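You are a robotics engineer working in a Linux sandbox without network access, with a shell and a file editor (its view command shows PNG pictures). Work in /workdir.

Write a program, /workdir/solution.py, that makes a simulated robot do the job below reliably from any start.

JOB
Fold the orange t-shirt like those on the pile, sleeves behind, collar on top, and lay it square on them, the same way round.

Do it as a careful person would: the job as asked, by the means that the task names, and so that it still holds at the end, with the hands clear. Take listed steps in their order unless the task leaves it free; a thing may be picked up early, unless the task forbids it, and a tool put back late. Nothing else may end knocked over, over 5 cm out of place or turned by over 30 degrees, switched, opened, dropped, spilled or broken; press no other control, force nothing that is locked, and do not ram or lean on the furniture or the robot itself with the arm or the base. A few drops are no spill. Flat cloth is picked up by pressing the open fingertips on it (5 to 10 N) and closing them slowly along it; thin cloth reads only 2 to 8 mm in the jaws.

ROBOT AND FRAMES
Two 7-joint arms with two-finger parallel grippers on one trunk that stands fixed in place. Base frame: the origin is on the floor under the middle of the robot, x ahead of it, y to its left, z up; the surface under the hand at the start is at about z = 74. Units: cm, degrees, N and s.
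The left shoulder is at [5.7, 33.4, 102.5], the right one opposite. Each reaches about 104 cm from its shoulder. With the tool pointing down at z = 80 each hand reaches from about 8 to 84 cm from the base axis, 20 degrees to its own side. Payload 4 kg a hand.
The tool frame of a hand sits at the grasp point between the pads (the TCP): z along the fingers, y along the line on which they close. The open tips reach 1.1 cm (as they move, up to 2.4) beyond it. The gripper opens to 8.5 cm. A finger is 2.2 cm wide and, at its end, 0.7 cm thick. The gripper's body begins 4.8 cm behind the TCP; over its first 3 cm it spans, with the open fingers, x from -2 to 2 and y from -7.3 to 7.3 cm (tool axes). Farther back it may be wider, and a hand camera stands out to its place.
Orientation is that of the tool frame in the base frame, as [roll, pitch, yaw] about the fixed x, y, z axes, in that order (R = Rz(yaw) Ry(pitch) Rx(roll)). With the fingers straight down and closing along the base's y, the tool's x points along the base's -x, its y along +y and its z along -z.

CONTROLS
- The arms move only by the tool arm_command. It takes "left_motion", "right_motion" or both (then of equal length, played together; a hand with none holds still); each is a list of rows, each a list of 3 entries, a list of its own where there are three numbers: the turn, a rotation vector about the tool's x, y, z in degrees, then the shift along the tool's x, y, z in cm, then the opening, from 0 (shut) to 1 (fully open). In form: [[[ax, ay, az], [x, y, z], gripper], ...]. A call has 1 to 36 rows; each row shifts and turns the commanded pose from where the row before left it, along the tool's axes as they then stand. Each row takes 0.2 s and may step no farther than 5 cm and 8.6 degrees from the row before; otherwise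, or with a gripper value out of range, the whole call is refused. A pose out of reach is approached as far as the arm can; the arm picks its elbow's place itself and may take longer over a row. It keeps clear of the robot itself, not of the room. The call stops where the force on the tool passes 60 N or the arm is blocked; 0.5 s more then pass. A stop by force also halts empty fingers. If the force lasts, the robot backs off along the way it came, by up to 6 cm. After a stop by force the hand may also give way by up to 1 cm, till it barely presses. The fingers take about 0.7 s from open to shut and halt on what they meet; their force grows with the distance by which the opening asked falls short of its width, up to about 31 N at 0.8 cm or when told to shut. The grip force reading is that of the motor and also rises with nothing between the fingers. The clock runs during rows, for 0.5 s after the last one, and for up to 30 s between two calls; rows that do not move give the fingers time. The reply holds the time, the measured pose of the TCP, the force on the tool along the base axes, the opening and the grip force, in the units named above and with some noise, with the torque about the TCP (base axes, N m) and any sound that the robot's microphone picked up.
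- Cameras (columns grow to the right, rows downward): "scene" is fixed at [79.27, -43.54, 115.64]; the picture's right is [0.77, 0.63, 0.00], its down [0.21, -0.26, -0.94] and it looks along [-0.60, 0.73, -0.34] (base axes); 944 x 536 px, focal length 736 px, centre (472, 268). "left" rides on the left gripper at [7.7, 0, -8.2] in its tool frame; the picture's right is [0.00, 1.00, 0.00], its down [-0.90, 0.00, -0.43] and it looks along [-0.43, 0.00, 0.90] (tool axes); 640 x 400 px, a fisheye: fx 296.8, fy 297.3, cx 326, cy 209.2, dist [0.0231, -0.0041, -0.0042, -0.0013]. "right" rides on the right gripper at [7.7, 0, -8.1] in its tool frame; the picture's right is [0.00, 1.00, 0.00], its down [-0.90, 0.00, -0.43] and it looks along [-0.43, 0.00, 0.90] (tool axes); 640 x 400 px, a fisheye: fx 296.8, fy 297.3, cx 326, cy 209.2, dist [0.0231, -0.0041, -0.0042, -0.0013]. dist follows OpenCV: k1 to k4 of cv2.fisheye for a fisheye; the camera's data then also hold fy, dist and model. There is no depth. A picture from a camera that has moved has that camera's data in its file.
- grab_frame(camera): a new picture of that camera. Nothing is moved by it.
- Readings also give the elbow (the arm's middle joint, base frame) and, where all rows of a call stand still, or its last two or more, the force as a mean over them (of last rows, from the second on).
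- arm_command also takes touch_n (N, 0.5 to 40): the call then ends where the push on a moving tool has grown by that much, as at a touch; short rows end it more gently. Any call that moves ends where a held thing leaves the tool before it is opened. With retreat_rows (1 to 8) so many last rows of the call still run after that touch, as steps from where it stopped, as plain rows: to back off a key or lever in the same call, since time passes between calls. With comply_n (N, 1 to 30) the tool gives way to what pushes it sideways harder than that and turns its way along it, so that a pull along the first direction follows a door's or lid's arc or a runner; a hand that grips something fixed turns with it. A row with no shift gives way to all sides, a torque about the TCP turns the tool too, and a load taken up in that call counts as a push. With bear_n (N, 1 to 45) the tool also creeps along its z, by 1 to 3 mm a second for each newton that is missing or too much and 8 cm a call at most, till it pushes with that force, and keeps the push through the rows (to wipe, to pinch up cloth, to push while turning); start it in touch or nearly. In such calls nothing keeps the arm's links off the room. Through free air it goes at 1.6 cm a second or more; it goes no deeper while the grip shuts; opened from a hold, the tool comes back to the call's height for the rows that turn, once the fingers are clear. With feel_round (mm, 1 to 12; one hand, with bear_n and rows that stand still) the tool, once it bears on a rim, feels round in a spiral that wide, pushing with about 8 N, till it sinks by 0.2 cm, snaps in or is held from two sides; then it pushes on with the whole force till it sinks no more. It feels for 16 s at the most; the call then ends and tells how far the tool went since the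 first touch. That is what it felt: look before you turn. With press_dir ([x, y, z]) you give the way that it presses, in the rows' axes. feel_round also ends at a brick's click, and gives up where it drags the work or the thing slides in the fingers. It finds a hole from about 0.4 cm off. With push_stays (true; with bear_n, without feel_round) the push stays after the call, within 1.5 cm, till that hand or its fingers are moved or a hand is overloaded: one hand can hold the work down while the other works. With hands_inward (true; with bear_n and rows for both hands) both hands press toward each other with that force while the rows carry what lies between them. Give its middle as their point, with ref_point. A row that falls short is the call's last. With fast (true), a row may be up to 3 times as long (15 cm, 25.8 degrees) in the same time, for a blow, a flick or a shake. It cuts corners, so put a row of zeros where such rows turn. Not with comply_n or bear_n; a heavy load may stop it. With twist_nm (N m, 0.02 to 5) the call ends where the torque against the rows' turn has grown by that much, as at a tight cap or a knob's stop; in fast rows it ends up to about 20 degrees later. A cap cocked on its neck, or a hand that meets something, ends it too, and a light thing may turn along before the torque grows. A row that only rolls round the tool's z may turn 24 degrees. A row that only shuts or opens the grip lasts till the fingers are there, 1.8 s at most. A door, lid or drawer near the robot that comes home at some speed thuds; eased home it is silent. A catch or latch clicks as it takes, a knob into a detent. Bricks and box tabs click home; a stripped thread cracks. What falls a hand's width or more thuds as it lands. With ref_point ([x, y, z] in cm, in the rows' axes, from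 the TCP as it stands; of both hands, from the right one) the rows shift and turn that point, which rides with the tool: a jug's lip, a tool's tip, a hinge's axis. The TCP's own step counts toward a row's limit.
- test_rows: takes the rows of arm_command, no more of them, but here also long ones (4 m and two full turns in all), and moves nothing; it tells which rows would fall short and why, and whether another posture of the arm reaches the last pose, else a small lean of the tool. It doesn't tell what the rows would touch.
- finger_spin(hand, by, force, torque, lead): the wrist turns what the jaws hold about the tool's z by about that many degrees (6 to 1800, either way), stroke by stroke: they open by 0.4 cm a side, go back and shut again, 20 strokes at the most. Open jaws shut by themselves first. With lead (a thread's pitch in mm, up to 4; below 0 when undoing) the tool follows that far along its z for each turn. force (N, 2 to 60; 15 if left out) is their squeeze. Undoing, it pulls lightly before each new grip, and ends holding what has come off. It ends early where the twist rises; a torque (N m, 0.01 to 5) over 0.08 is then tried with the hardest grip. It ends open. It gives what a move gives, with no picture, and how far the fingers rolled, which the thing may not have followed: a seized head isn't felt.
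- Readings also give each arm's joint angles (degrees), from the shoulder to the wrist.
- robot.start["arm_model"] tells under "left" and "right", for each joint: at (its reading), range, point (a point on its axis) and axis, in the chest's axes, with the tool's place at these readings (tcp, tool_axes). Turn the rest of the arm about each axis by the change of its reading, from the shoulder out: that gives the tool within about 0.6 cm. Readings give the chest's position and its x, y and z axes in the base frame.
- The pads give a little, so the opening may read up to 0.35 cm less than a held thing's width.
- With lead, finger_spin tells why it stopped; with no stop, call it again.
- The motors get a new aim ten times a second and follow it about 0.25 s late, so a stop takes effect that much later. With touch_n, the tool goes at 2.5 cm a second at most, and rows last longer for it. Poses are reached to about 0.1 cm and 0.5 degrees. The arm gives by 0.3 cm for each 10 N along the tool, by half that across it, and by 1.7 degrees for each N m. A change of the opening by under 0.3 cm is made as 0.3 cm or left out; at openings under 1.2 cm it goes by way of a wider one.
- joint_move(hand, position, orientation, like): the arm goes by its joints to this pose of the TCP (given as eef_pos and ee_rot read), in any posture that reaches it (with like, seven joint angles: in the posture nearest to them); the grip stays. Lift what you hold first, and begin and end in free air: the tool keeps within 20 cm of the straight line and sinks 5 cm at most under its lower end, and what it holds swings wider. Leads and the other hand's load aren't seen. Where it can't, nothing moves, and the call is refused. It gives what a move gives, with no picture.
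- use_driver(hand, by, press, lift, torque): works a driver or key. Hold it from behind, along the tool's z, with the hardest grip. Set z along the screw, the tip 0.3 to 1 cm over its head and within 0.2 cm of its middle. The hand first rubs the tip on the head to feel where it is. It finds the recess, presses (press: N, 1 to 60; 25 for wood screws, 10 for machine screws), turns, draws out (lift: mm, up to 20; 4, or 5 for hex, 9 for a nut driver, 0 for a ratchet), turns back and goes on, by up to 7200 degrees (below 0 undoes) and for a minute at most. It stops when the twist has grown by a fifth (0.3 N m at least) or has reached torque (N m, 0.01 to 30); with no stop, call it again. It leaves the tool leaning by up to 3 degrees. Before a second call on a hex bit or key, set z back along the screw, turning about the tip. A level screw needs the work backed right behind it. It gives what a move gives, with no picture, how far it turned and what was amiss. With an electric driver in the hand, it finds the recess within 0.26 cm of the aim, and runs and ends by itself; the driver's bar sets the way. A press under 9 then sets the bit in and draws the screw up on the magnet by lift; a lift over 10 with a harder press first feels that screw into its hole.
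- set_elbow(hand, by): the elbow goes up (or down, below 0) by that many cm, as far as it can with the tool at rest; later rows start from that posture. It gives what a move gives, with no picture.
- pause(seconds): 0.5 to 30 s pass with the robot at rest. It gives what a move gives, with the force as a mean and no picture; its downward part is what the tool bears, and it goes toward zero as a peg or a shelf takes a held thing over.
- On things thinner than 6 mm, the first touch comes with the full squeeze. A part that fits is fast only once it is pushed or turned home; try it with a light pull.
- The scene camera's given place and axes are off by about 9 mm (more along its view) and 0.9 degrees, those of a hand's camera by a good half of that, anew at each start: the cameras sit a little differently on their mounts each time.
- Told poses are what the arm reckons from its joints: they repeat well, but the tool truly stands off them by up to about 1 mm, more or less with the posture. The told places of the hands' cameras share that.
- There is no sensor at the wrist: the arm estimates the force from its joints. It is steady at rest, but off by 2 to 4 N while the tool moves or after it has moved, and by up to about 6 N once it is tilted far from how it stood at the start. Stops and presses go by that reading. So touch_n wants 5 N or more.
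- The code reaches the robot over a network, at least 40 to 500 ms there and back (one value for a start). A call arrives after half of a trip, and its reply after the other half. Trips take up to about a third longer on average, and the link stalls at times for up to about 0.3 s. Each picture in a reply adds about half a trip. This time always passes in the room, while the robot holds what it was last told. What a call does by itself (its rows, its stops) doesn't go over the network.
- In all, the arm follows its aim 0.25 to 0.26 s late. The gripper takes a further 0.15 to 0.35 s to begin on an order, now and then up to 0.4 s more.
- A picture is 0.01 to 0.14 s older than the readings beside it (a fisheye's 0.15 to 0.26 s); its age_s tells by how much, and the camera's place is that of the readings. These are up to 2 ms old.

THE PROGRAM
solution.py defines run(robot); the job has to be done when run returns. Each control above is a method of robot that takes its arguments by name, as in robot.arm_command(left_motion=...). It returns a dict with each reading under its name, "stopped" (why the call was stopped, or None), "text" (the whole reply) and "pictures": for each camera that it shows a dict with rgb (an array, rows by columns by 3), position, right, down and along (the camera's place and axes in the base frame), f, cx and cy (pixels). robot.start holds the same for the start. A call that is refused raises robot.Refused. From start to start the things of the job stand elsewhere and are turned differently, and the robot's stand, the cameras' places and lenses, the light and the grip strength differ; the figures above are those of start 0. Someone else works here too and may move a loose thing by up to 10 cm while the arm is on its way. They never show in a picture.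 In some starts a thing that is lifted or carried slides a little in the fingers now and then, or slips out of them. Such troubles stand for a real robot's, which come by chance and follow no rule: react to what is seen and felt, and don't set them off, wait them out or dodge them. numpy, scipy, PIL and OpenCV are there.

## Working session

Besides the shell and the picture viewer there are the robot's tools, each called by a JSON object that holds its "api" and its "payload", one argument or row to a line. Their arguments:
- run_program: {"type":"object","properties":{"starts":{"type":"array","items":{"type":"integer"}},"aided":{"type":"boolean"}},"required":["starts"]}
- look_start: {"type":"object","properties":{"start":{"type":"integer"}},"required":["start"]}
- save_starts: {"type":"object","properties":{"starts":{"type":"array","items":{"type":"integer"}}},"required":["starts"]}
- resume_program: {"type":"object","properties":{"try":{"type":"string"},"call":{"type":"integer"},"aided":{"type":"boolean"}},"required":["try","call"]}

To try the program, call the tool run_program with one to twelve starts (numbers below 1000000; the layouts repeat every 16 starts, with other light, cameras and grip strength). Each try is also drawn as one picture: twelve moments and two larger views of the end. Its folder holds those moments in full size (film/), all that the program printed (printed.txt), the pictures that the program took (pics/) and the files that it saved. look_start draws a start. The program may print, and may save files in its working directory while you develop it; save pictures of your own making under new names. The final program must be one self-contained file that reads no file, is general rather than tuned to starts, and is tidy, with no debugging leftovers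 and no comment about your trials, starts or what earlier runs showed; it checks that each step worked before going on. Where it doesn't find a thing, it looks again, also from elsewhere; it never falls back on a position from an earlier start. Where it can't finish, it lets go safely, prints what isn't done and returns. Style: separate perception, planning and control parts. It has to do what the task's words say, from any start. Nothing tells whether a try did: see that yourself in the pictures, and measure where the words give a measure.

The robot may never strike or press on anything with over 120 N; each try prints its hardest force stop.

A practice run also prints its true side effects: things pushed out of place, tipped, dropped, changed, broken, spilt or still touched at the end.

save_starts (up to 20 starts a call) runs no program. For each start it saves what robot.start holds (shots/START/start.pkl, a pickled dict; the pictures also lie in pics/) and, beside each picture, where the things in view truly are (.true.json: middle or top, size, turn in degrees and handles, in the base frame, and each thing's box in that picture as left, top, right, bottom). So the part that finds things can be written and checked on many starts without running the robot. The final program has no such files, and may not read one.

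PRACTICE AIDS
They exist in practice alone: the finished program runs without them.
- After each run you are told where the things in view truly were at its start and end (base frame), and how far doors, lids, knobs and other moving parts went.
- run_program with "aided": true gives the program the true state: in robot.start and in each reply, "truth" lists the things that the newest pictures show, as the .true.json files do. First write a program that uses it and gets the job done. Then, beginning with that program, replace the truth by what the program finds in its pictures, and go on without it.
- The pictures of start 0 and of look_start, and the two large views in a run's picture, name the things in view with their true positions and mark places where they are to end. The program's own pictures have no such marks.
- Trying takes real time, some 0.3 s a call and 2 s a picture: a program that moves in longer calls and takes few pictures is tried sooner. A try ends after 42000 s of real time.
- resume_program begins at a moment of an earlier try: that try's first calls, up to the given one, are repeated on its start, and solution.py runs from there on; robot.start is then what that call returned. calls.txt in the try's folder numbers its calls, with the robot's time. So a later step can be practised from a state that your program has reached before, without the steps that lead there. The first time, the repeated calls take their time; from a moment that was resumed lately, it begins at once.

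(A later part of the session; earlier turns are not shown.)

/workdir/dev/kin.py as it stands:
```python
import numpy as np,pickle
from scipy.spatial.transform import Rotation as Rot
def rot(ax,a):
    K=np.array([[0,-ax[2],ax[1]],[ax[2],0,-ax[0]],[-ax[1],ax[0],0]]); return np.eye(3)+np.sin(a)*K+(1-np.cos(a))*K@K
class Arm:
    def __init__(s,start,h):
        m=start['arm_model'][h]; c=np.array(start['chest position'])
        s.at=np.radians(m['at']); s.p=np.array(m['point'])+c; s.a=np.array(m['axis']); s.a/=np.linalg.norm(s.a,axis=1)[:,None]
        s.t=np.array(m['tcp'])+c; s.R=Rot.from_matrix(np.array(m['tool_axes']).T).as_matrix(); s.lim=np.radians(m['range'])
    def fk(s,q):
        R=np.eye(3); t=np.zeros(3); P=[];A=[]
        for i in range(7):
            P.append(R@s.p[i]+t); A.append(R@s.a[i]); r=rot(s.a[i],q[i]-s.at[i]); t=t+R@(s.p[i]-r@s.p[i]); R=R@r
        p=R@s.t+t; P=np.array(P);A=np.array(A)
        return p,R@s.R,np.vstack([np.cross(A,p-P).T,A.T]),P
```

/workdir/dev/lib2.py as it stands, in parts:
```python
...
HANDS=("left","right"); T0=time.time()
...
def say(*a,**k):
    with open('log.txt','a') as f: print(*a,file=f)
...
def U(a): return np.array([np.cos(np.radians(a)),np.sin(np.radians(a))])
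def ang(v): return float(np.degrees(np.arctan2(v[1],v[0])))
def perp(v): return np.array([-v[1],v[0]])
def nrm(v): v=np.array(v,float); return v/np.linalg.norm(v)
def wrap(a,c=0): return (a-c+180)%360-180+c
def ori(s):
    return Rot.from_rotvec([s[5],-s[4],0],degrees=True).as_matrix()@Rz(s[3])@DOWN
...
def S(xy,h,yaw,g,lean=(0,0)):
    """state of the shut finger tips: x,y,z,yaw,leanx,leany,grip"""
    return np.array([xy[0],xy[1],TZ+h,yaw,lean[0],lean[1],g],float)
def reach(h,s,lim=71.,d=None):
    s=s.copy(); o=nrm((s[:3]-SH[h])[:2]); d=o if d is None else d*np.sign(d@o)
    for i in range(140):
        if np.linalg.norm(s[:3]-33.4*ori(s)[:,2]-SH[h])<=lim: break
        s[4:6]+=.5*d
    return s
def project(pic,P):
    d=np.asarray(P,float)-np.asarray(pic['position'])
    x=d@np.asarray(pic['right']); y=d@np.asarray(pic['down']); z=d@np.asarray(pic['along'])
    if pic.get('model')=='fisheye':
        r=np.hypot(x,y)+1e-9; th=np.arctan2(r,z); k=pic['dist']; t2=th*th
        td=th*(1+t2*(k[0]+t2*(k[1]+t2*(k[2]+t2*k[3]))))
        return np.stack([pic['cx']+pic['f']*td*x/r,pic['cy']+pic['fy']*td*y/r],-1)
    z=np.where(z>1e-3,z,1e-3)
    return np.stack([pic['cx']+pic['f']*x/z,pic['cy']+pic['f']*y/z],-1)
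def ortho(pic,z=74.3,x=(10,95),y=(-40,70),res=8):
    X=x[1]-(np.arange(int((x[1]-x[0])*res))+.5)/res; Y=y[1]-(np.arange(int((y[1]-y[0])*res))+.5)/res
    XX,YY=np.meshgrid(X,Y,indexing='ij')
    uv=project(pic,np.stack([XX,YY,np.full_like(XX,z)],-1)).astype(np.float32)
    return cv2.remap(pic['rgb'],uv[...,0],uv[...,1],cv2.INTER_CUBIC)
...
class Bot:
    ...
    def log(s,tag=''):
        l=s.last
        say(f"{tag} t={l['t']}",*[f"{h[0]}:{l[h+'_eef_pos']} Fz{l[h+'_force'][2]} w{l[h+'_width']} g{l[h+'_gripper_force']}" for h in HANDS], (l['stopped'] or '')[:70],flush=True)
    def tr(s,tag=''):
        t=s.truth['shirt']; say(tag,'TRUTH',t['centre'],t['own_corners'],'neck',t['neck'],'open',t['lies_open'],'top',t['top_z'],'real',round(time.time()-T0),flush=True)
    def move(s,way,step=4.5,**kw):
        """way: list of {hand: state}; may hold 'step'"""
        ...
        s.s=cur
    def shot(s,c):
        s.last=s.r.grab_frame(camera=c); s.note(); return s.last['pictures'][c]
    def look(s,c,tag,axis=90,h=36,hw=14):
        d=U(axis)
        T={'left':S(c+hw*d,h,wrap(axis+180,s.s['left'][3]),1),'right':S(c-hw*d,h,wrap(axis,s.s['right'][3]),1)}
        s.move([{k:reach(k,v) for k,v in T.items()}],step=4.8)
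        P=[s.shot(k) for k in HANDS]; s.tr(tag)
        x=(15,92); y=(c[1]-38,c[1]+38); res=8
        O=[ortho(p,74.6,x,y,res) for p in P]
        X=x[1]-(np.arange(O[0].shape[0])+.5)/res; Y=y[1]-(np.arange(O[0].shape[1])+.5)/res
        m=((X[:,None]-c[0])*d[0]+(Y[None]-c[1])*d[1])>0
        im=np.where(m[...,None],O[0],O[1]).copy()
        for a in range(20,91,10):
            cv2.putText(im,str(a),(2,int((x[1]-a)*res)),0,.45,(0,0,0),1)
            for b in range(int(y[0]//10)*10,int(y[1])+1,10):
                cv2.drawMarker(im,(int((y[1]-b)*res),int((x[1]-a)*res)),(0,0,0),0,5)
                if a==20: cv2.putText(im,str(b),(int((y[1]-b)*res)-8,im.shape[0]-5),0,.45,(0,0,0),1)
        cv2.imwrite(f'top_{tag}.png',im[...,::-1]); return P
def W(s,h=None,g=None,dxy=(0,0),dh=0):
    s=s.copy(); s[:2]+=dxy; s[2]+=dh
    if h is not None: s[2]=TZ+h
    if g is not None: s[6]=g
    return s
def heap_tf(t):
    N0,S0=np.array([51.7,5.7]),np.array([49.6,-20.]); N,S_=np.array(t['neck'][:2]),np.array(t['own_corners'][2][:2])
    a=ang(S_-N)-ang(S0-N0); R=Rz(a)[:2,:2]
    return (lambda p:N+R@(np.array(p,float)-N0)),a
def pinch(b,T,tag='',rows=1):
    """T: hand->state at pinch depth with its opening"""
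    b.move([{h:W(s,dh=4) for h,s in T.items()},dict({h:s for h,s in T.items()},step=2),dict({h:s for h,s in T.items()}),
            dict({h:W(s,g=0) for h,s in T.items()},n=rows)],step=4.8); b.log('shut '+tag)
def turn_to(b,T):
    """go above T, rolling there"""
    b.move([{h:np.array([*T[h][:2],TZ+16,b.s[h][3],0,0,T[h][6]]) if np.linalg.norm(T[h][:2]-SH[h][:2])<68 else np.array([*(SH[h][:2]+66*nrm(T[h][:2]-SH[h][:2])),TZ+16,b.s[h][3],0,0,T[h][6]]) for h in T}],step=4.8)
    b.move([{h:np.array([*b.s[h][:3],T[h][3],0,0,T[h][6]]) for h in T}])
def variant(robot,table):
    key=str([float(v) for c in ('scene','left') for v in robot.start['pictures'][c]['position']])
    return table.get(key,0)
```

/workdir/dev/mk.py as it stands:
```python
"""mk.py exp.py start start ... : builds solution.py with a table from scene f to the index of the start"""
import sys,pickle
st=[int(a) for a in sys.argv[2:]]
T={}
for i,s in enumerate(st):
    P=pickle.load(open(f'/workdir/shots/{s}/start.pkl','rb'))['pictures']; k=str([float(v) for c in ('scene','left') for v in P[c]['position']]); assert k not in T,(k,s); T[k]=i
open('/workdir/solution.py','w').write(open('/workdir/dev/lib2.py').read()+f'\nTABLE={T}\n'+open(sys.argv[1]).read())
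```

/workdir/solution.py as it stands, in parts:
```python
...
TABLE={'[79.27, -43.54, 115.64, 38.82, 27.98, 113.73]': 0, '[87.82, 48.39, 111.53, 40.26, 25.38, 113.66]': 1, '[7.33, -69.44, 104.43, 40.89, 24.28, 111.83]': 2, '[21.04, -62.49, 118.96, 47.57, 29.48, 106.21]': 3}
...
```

```bash
cd /workdir; python3 - <<'E'
s=open('dev/lib2.py').read()
a=s.index('def reach('); b=s.index('def project(')
s=s[:a]+'''FAKE=False
def strain(h,s):
    z=ori(s)[:,2]; w=s[:3]-33.4*z-SH[h]; d=np.linalg.norm(w)
    if d>70.5: return True
    r=nrm(w[:2]); el=np.arctan2(w[2],np.linalg.norm(w[:2]))-np.arccos(np.clip((d*d+31.4**2-42.1**2)/(2*d*31.4),-1,1))
    return np.degrees(np.arccos(np.r_[r*np.cos(el),np.sin(el)]@z))>103
def reach(h,s,d=None,soft=.3):
    s=s.copy(); o=nrm((s[:3]-SH[h])[:2]); d=o if d is None else nrm(d*(d@o)+soft*perp(d)*(perp(d)@o))
    for i in range(170):
        if not strain(h,s): break
        s[4:6]+=.5*d
    return s
'''+s[b:]
s=s.replace("""w{l[h+'_width']} g{l[h+'_gripper_force']}" for""","""w{l[h+'_width']} q{[round(v) for v in l[h+'_joint angles']]}" for""")
s=s.replace("    def shot(s,c):\n","    def shot(s,c):\n        if FAKE: return s.r.start['pictures'][c]\n")
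s=s.replace("""T={'left':S(c+hw*d,h,wrap(axis+180,s.s['left'][3]),1),'right':S(c-hw*d,h,wrap(axis,s.s['right'][3]),1)}""","""T={'left':S(c+(hw+3)*d,h,90,1),'right':S(c-(hw-5)*d,h,-270,1)}""")
s=s.replace("""m=((X[:,None]-c[0])*d[0]+(Y[None]-c[1])*d[1])>0""","""m=((X[:,None]-c[0])*d[0]+(Y[None]-c[1])*d[1])>4""")
open('dev/lib2.py','w').write(s)
E
cat > dev/e7.py <<'E'
def cat(l,a):
    return a*np.arcsinh(l/a),np.hypot(l,a)-a
def release(b,away,g=.4,up=5,d=None):
    b.move([{h:W(b.s[h],g=g,dxy=away[h]*1.5) for h in HANDS}|dict(n=2),{h:W(b.s[h],g=g,dxy=away[h]*2.2,dh=1) for h in HANDS}|dict(n=2),{h:reach(h,W(b.s[h],g=g,dxy=away[h]*2.5,dh=up),d) for h in HANDS}])
def run(robot):
    V=variant(robot,TABLE); b=Bot(robot)
    off=np.array([(0,0),(0,-5),(0,-5),(0,-5),(0,-15),(-5,5),(-5,-15),(-5,-10),(-5,-5),(-5,-5),(0,5),(5,-15)][V],float); edge=22.5+off[0]
    D=[9,12][V%2]; phi=[10,16,4][V%3]
    say('V',V,D,phi)
    f,a=heap_tf(b.truth['shirt'])
    T=dict(left=S(f([47.7,9.4]),1.1,74+a,.4),right=S(f([47.9,-20.1]),.1,-178+a,.4))
    turn_to(b,T); pinch(b,T,'heap')
    b.move([dict(left=W(b.s['left'],h=8),right=W(b.s['right'],h=5))])
    M=dict(right=np.array([23.8,9.8]),left=np.array([14.9,40.]))
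    q=np.array([-25.2,9.8]); d=U(phi); O=np.array([edge+24.7,max(-20,-20+off[1])])
    L={h:(M[h]-q)@d for h in HANDS}; yaw=dict(left=90+phi,right=-270+phi); X=np.array([1.,0])
    def at(s,lift=0):
        w={}; back=np.interp(s,[0,9,12,25],[3,D,D,0])
        for h in HANDS:
            l=max(L[h]-s,0); sp,hh=cat(l,max(.45*s,1e-3)) if l>0 else (0,0)
            w[h]=reach(h,S(O+M[h]+d*(sp-l-back),max(hh,.9)+lift,yaw[h],0))
        return w
    H=at(0,2); mid={h:(b.s[h]+H[h])/2 for h in HANDS}
    for h in HANDS: mid[h][2]+=4; mid[h][0]+=3
    b.move([mid,H]); b.log('hang'); b.shot('right'); b.tr('hang')
    way=[at(s) for s in (0,1,2,4,6,9,12,16,20,25)]
    af=9.6
    for th in (60,90,120,150,180):
        w={}
        for h in HANDS:
            r=M[h][0]-af
            w[h]=reach(h,S(O+[af+r*np.cos(np.radians(th))*(1 if th<100 else .85),M[h][1]],max(1.3,.9*r*np.sin(np.radians(th))),yaw[h]-phi,0))
        way.append(w)
    b.move(way,step=3.5); b.log('laid'); release(b,{h:np.array([-1.,0]) for h in HANDS})
    b.look(O+[0,20],'a')
    # second flap
    t=b.truth['shirt']
    if FAKE: t=dict(neck=[O[0],O[1],0],own_corners=[[*(O+c),0] for c in ([-16,42],[3,42],[-6,10],[-25,10])]); b.truth['shirt']=t
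    N=np.array(t['neck'][:2]); C=np.array(t['own_corners'])[:,:2]
    hc=C[0] if C[0][0]<C[1][0] else C[1]; fc=C[1] if C[0][0]<C[1][0] else C[0]; sc=C[3] if C[3][0]<C[2][0] else C[2]
    farfold=(fc[0]+O[0]+16.1)/2; hem_mid=np.array([farfold-9.45,(hc[1]+fc[1])/2])
    eb=nrm(hem_mid-N); ea=-perp(eb); ax=ang(eb)-90; Lb=np.linalg.norm(hem_mid-N)
    G=lambda a_,b_:N+ea*a_+eb*b_
    T=dict(left=S(hc+ea*.6-eb*2,.1,90+ax,.4),right=S(sc+ea*.5+eb*.8,.1,-270+ax,.4))
    pinch(b,T,'near')
    M=dict(right=np.array([24.,(T['right'][:2]-N)@eb]),left=np.array([15.1,40.2]))
    way=[]
    for th in (15,45,70,90,120,150,180):
        w={}
        for h in HANDS:
            r=M[h][0]-af
            w[h]=S(G(-af-r*np.cos(np.radians(th))*(1 if th<100 else .85),M[h][1]),max(1.6,.9*r*np.sin(np.radians(th))),T[h][3],0)
        way.append(w)
    b.move(way,step=3.); release(b,{h:ea for h in HANDS})
    b.look(O+[0,20],'b')
    # strip to pile
    if not FAKE: N=np.array(b.truth['shirt']['neck'][:2])
    side=dict(left=-1,right=1); yaw=dict(left=180,right=-180)
    def hs(c,al,z,g=0,lean=0):
        u=U(al); return {h:reach(h,S(c-perp(u)*side[h]*7.4,z,yaw[h]+al-90,g,perp(u)*side[h]*5+u*lean),u) for h in HANDS}
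    T=hs(G(0,1.6),90+ax,.15,.5)
    b.move([hs(G(0,10),90+ax,18,.5)]); pinch(b,T,'shoulders')
    p=b.truth['pile']; pc=np.array(p['centre'][:2]); pa=p['yaw']+90; say('pile',pc,pa); u=U(pa)
    b.move([hs(G(0,k),90+ax,z) for k,z in ((2,4),(6,14),(12,28),(18,40))]+[hs(G(2,18),75+ax,45,0,10)],step=3.5); b.log('up'); b.shot('scene'); b.shot('right'); b.tr('up')
    u0=[9.5,12][V//6]; Lh=38.3; Z=4.2
    top=hs(pc+u*u0,pa,Z+Lh+2.5); lean=max(top[h][4:6]@u for h in HANDS); top=hs(pc+u*u0,pa,Z+Lh+2.5,0,lean)
    b.move([top,dict(top,n=4)],step=3.); b.log('above'); b.shot('scene'); b.shot('right'); b.tr('above')
    end=hs(pc+u*6.3,pa,Z+2.2,0,15); l1=max(end[h][4:6]@u for h in HANDS)
    way=[]
    for s_ in (0,2,5,9,13,17,20):
        sp,hh=cat(Lh-s_,.1+.12*s_+(1 if V//6 else 0))
        way.append(hs(pc+u*(9.5-s_-sp+(u0-9.5)*max(0,1-s_/5)+(3 if V//6 else 0)*min(1,s_/5)),pa,Z+hh+.4,0,lean+(l1-lean)*s_/20))
    b.move(way,step=3.); b.log('half'); b.shot('scene'); b.shot('right'); b.tr('half')
    way=[hs(pc+u*(-10.8+17.1*np.cos(np.radians(th))),pa,Z+max(2.2,1+16*np.sin(np.radians(th))),0,l1) for th in (95,65,40,20,0)]
    b.move(way,step=3.); b.log('placed'); b.shot('scene')
    release(b,{h:u for h in HANDS},g=.5,up=8,d=u)
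    b.move([{h:reach(h,s) for h,s in dict(left=S(pc+[-22,20],36,90,1,(20,0)),right=S(pc+[-14,5],32,-270,1,(25,0))).items()}]); P=b.shot('right'); b.shot('left'); b.shot('scene'); b.tr('end')
    cv2.imwrite('top_d.png',ortho(P,80,(pc[0]-20,pc[0]+20),(pc[1]-20,pc[1]+20),15)[...,::-1])
E
python3 dev/mk.py dev/e7.py 0 1 2 3 4 5 6 7 8 9 10 11 && python3 dev/fake.py 0 1 2 3 4 5 6 7 8 9 10 11
```

```text
Traceback (most recent call last):
  File "/workdir/dev/fake.py", line 48, in <module>
    if n!='-v': m.run(Fake(int(n),'-v' in sys.argv))
                ~~~~~^^^^^^^^^^^^^^^^^^^^^^^^^^^^^^^
  File "/workdir/solution.py", line 188, in run
    b.look(O+[0,20],'b')
    ~~~~~~^^^^^^^^^^^^^^
  File "/workdir/solution.py", line 100, in look
    P=[s.shot(k) for k in HANDS]; s.tr(tag)
                                  ~~~~^^^^^
  File "/workdir/solution.py", line 66, in tr
    t=s.truth['shirt']; say(tag,'TRUTH',t['centre'],t['own_corners'],'neck',t['neck'],'open',t['lies_open'],'top',t['top_z'],'real',round(time.time()-T0),flush=True)
                                        ~^^^^^^^^^^
KeyError: 'centre'
```

```bash
cd /workdir; sed -i "s/    def tr(s,tag=''):/    def tr(s,tag=''):\n        if FAKE: return/" dev/lib2.py; python3 dev/mk.py dev/e7.py 0 1 2 3 4 5 6 7 8 9 10 11 && python3 dev/fake.py 0 1 2 3 4 5 6 7 8 9 10 11; python3 dev/fake.py 6 -v
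```

```text
1 call 9 right {'q7': (np.float64(-164.2), [23.0, -9.0, 76.0])}
1 call 10 right {'q7': (np.float64(-160.7), [24.0, -9.0, 80.0])}
2 call 9 right {'q7': (np.float64(-185.8), [23.0, -9.0, 76.0])}
2 call 10 right {'q7': (np.float64(-160.7), [29.0, -9.0, 87.0])}
3 call 5 left {'q6': (np.float64(113.8), [15.0, 12.0, 123.0])}
3 call 6 left {'q6': (np.float64(110.0), [17.0, 12.0, 120.0]), 'q3': (np.float64(-130.7), [52.0, 20.0, 78.0]), 'q1': (np.float64(-137.7), [52.0, 20.0, 78.0])}
3 call 7 left {'q1': (np.float64(-133.5), [50.0, 20.0, 83.0]), 'q3': (np.float64(-126.6), [50.0, 20.0, 83.0])}
3 call 8 left {'q1': (np.float64(-124.1), [47.0, 17.0, 112.0]), 'q3': (np.float64(-114.3), [47.0, 17.0, 112.0])}
3 call 9 left {'q1': (np.float64(-127.2), [32.0, 20.0, 76.0]), 'q3': (np.float64(-138.2), [32.0, 20.0, 76.0])}
3 call 10 left {'q1': (np.float64(-132.0), [42.0, 20.0, 78.0]), 'q3': (np.float64(-133.0), [42.0, 20.0, 78.0])}
3 call 11 left {'q1': (np.float64(-130.2), [45.0, 20.0, 83.0]), 'q3': (np.float64(-127.7), [45.0, 20.0, 83.0])}
3 call 12 left {'q1': (np.float64(-125.0), [47.0, 17.0, 112.0]), 'q3': (np.float64(-116.5), [47.0, 17.0, 112.0])}
3 call 13 left {'q1': (np.float64(-110.3), [45.0, 9.0, 107.0]), 'q3': (np.float64(-101.1), [40.0, -10.0, 94.0])}
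3 call 14 left {'q3': (np.float64(-110.6), [40.0, -18.0, 77.0])}
3 call 15 left {'q3': (np.float64(-97.3), [42.0, -0.0, 121.0]), 'q6': (np.float64(110.5), [42.0, -0.0, 121.0])}
3 call 16 left {'q3': (np.float64(-102.1), [76.0, 3.0, 121.0]), 'q1': (np.float64(-126.7), [76.0, 3.0, 121.0])}
3 call 17 left {'q1': (np.float64(-110.1), [59.0, -5.0, 104.0]), 'q3': (np.float64(-112.4), [52.0, -8.0, 97.0])}
3 call 18 left {'q3': (np.float64(-122.1), [74.0, 2.0, 83.0]), 'q1': (np.float64(-137.2), [74.0, 2.0, 83.0])}
3 call 19 left {'q1': (np.float64(-142.5), [76.0, 3.0, 91.0]), 'q3': (np.float64(-120.9), [76.0, 3.0, 91.0])}
3 call 20 left {'q1': (np.float64(-113.1), [56.0, 10.0, 107.0]), 'q3': (np.float64(-101.7), [49.0, 13.0, 112.0])}
4 call 5 right {'q6': (np.float64(109.4), [22.0, -24.0, 125.0])}
4 call 6 right {'q6': (np.float64(108.5), [22.0, -24.0, 123.0])}
4 call 9 right {'q7': (np.float64(-196.8), [23.0, -9.0, 76.0])}
4 call 10 right {'q7': (np.float64(-161.7), [33.0, -9.0, 89.0])}
5 call 2 left {'q7': (np.float64(-169.2), [42.0, 16.0, 92.0])}
5 call 5 left {'q6': (np.float64(111.7), [12.0, 22.0, 120.0])}
5 call 6 left {'q6': (np.float64(110.5), [12.0, 22.0, 118.0])}
5 call 9 left {'q4': (np.float64(147.6), [27.0, 25.0, 76.0]), 'q6': (np.float64(3.0), [27.0, 25.0, 76.0])}
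5 call 10 left {'q4': (np.float64(140.7), [29.0, 25.0, 80.0]), 'q6': (np.float64(6.5), [27.0, 25.0, 77.0])}
5 call 19 right {'q4': (np.float64(16.6), [81.0, -4.0, 84.0])}
6 call 9 left {'q4': (np.float64(143.7), [27.0, 20.0, 76.0]), 'q6': (np.float64(5.8), [27.0, 20.0, 76.0])}
6 call 9 right {'q7': (np.float64(-180.1), [18.0, -9.0, 76.0])}
6 call 10 left {'q4': (np.float64(140.4), [28.0, 20.0, 79.0])}
6 call 10 right {'q7': (np.float64(-161.3), [22.0, -9.0, 86.0])}
7 call 5 right {'q6': (np.float64(114.6), [17.0, -24.0, 125.0])}
7 call 6 right {'q6': (np.float64(109.6), [22.0, -23.0, 121.0]), 'q3': (np.float64(-123.1), [40.0, -10.0, 78.0]), 'q1': (np.float64(-112.5), [40.0, -10.0, 78.0])}
7 call 7 right {'q1': (np.float64(-110.0), [38.0, -10.0, 78.0]), 'q3': (np.float64(-117.2), [37.0, -10.0, 83.0])}
7 call 8 right {'q3': (np.float64(-104.8), [42.0, -9.0, 112.0])}
7 call 9 left {'q4': (np.float64(143.6), [27.0, 20.0, 76.0]), 'q6': (np.float64(5.9), [27.0, 20.0, 76.0])}
7 call 9 right {'q3': (np.float64(-124.7), [18.0, -9.0, 76.0])}
7 call 10 left {'q4': (np.float64(140.2), [28.0, 20.0, 79.0])}
7 call 10 right {'q3': (np.float64(-125.1), [45.0, -9.0, 78.0]), 'q1': (np.float64(-118.0), [45.0, -9.0, 78.0])}
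7 call 11 right {'q1': (np.float64(-118.9), [47.0, -9.0, 83.0]), 'q3': (np.float64(-121.7), [47.0, -9.0, 83.0])}
7 call 12 right {'q1': (np.float64(-110.5), [44.0, -9.0, 100.0]), 'q3': (np.float64(-107.7), [42.0, -9.0, 112.0])}
7 call 13 right {'q1': (np.float64(-132.7), [50.0, -10.0, 94.0]), 'q3': (np.float64(-137.8), [50.0, -10.0, 94.0])}
7 call 14 right {'q1': (np.float64(-143.4), [50.0, -18.0, 77.0]), 'q3': (np.float64(-144.3), [50.0, -18.0, 77.0])}
7 call 15 right {'q1': (np.float64(-142.9), [51.0, -5.0, 121.0]), 'q3': (np.float64(-138.6), [51.0, -5.0, 121.0]), 'q6': (np.float64(109.2), [51.0, -5.0, 121.0])}
7 call 16 right {'q1': (np.float64(-141.2), [78.0, -22.0, 121.0]), 'q3': (np.float64(-119.1), [78.0, -22.0, 121.0])}
7 call 17 right {'q1': (np.float64(-123.2), [52.0, -21.0, 96.0]), 'q3': (np.float64(-117.0), [52.0, -21.0, 96.0])}
7 call 18 right {'q1': (np.float64(-152.1), [74.0, -22.0, 83.0]), 'q3': (np.float64(-133.1), [74.0, -22.0, 83.0])}
7 call 19 right {'q1': (np.float64(-154.5), [76.0, -22.0, 91.0]), 'q3': (np.float64(-130.0), [76.0, -22.0, 91.0])}
7 call 20 right {'q1': (np.float64(-116.5), [59.0, -12.0, 104.0]), 'q3': (np.float64(-105.9), [54.0, -9.0, 108.0])}
8 call 5 right {'q6': (np.float64(108.4), [14.0, -14.0, 127.0])}
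8 call 9 left {'q4': (np.float64(143.5), [27.0, 20.0, 76.0]), 'q6': (np.float64(6.6), [27.0, 20.0, 76.0])}
8 call 9 right {'q7': (np.float64(-190.7), [18.0, -9.0, 76.0])}
8 call 10 left {'q4': (np.float64(141.0), [28.0, 20.0, 79.0])}
8 call 10 right {'q7': (np.float64(-163.3), [24.0, -9.0, 87.0])}
9 call 9 left {'q4': (np.float64(143.6), [27.0, 20.0, 76.0]), 'q6': (np.float64(6.4), [27.0, 20.0, 76.0])}
9 call 9 right {'q7': (np.float64(-173.7), [18.0, -9.0, 76.0])}
9 call 10 left {'q4': (np.float64(141.1), [28.0, 20.0, 79.0])}
9 call 10 right {'q7': (np.float64(-161.7), [21.0, -9.0, 84.0])}
10 call 19 left {'q4': (np.float64(16.8), [84.0, 12.0, 84.0])}
11 call 9 right {'q7': (np.float64(-178.7), [28.0, -9.0, 76.0])}
11 call 10 right {'q7': (np.float64(-160.0), [32.0, -9.0, 86.0])}
6 1 left [44. -5. 92.] [ 32.  39. -22.  77.  15.  67. 124.]
6 1 right [ 44. -34.  92.] [  43.   27.   64.  111.  -29.   59. -146.]
6 2 left [44. -5. 92.] [43. 37. -4. 78.  3. 66. 60.]
6 2 right [ 44. -34.  92.] [ 12.  18.  19. 110.  -7.  53.  11.]
6 3 left [44. -5. 78.] [43. 48. -3. 87.  4. 45. 59.]
6 3 right [ 44. -34.  76.] [  6.  37.  12. 120. -17.  25.  20.]
6 4 left [44. -5. 84.] [43. 42. -4. 84.  3. 54. 59.]
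6 4 right [ 44. -34.  81.] [  9.  30.  15. 118. -14.  33.  18.]
6 5 left [ 10.  12. 123.] [ 51. -18. -15.  86.  -7. 103.  13.]
6 5 right [ 15. -20. 127.] [  12.  -31.   -7.   88.  -16.  107. -106.]
6 6 left [47. 20. 78.] [ 21.  39.   6. 109.  -7.  33.  79.]
6 6 right [ 40. -10.  78.] [  24.   38.  -13.  113.   16.   30. -139.]
6 7 left [45. 20. 83.] [ 23.  31.   7. 112.  -6.  38.  77.]
6 7 right [ 37. -10.  83.] [  24.   30.  -16.  115.   14.   36. -139.]
6 8 left [ 42.  17. 112.] [30. 11.  8. 80. -2. 89. 68.]
6 8 right [ 42.  -9. 112.] [  20.   18.  -20.   72.    6.   91. -129.]
6 call 9 left {'q4': (np.float64(143.7), [27.0, 20.0, 76.0]), 'q6': (np.float64(5.8), [27.0, 20.0, 76.0])}
6 9 left [27. 20. 76.] [ 33.  31.   1. 144.  -5.   6.  64.]
6 call 9 right {'q7': (np.float64(-180.1), [18.0, -9.0, 76.0])}
6 9 right [18. -9. 76.] [  57.   32.   -8.  140.   26.   10. -180.]
6 call 10 left {'q4': (np.float64(140.4), [28.0, 20.0, 79.0])}
6 10 left [37. 20. 78.] [ 24.  32.   2. 126.  -3.  22.  71.]
6 call 10 right {'q7': (np.float64(-161.3), [22.0, -9.0, 86.0])}
6 10 right [45. -9. 78.] [  19.   42.  -19.  104.   21.   38. -140.]
6 11 left [40. 20. 83.] [ 23.  26.   3. 120.  -2.  34.  72.]
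6 11 right [47. -9. 83.] [  16.   39.  -21.   97.   18.   47. -136.]
6 12 left [ 42.  17. 112.] [26. 11.  3. 80. -1. 89. 67.]
6 12 right [ 42.  -9. 112.] [  15.   19.  -28.   72.    9.   92. -131.]
6 13 left [ 35. -10.  94.] [ 66.  31.  11.  84.  -2.  62. -55.]
6 13 right [ 50. -10.  94.] [  2.  40. -44.  79.  25.  75. -47.]
6 14 left [ 35. -18.  77.] [ 68.  53.  10.  78.  -4.  47. -59.]
6 14 right [ 50. -18.  77.] [ -5.  51. -36.  97.  35.  49. -47.]
6 15 left [ 37.  -0. 121.] [ 59.  17.  12.  56.   4. 102. -32.]
6 15 right [ 51.  -5. 121.] [  6.  33. -47.  41.  13. 102. -57.]
6 16 left [ 76. -11. 120.] [53. 50. 18. 34. 41. 59. 18.]
6 16 right [ 80. -25. 121.] [-19.  34. -37.  57.   9.  46. -82.]
6 17 left [ 50. -18.  96.] [58. 47.  1. 56. 19. 68. 11.]
6 17 right [ 54. -33.  96.] [-38.  23. -40. 106.   5.  38. -75.]
6 18 left [ 71. -12.  83.] [41. 69.  0. 34. 18. 61. 27.]
6 18 right [ 76. -27.  83.] [-12.  55. -27.  70.  18.  39. -86.]
6 19 left [ 74. -11.  90.] [41. 63.  2. 34. 20. 61. 27.]
6 19 right [ 78. -26.  91.] [-11.  53. -28.  58.  16.  53. -85.]
6 20 left [ 45.  -1. 112.] [46. 19. -5. 73. 18. 76. 37.]
6 20 right [ 53. -16. 108.] [   8.   12.  -22.   93.   20.   55. -128.]
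```

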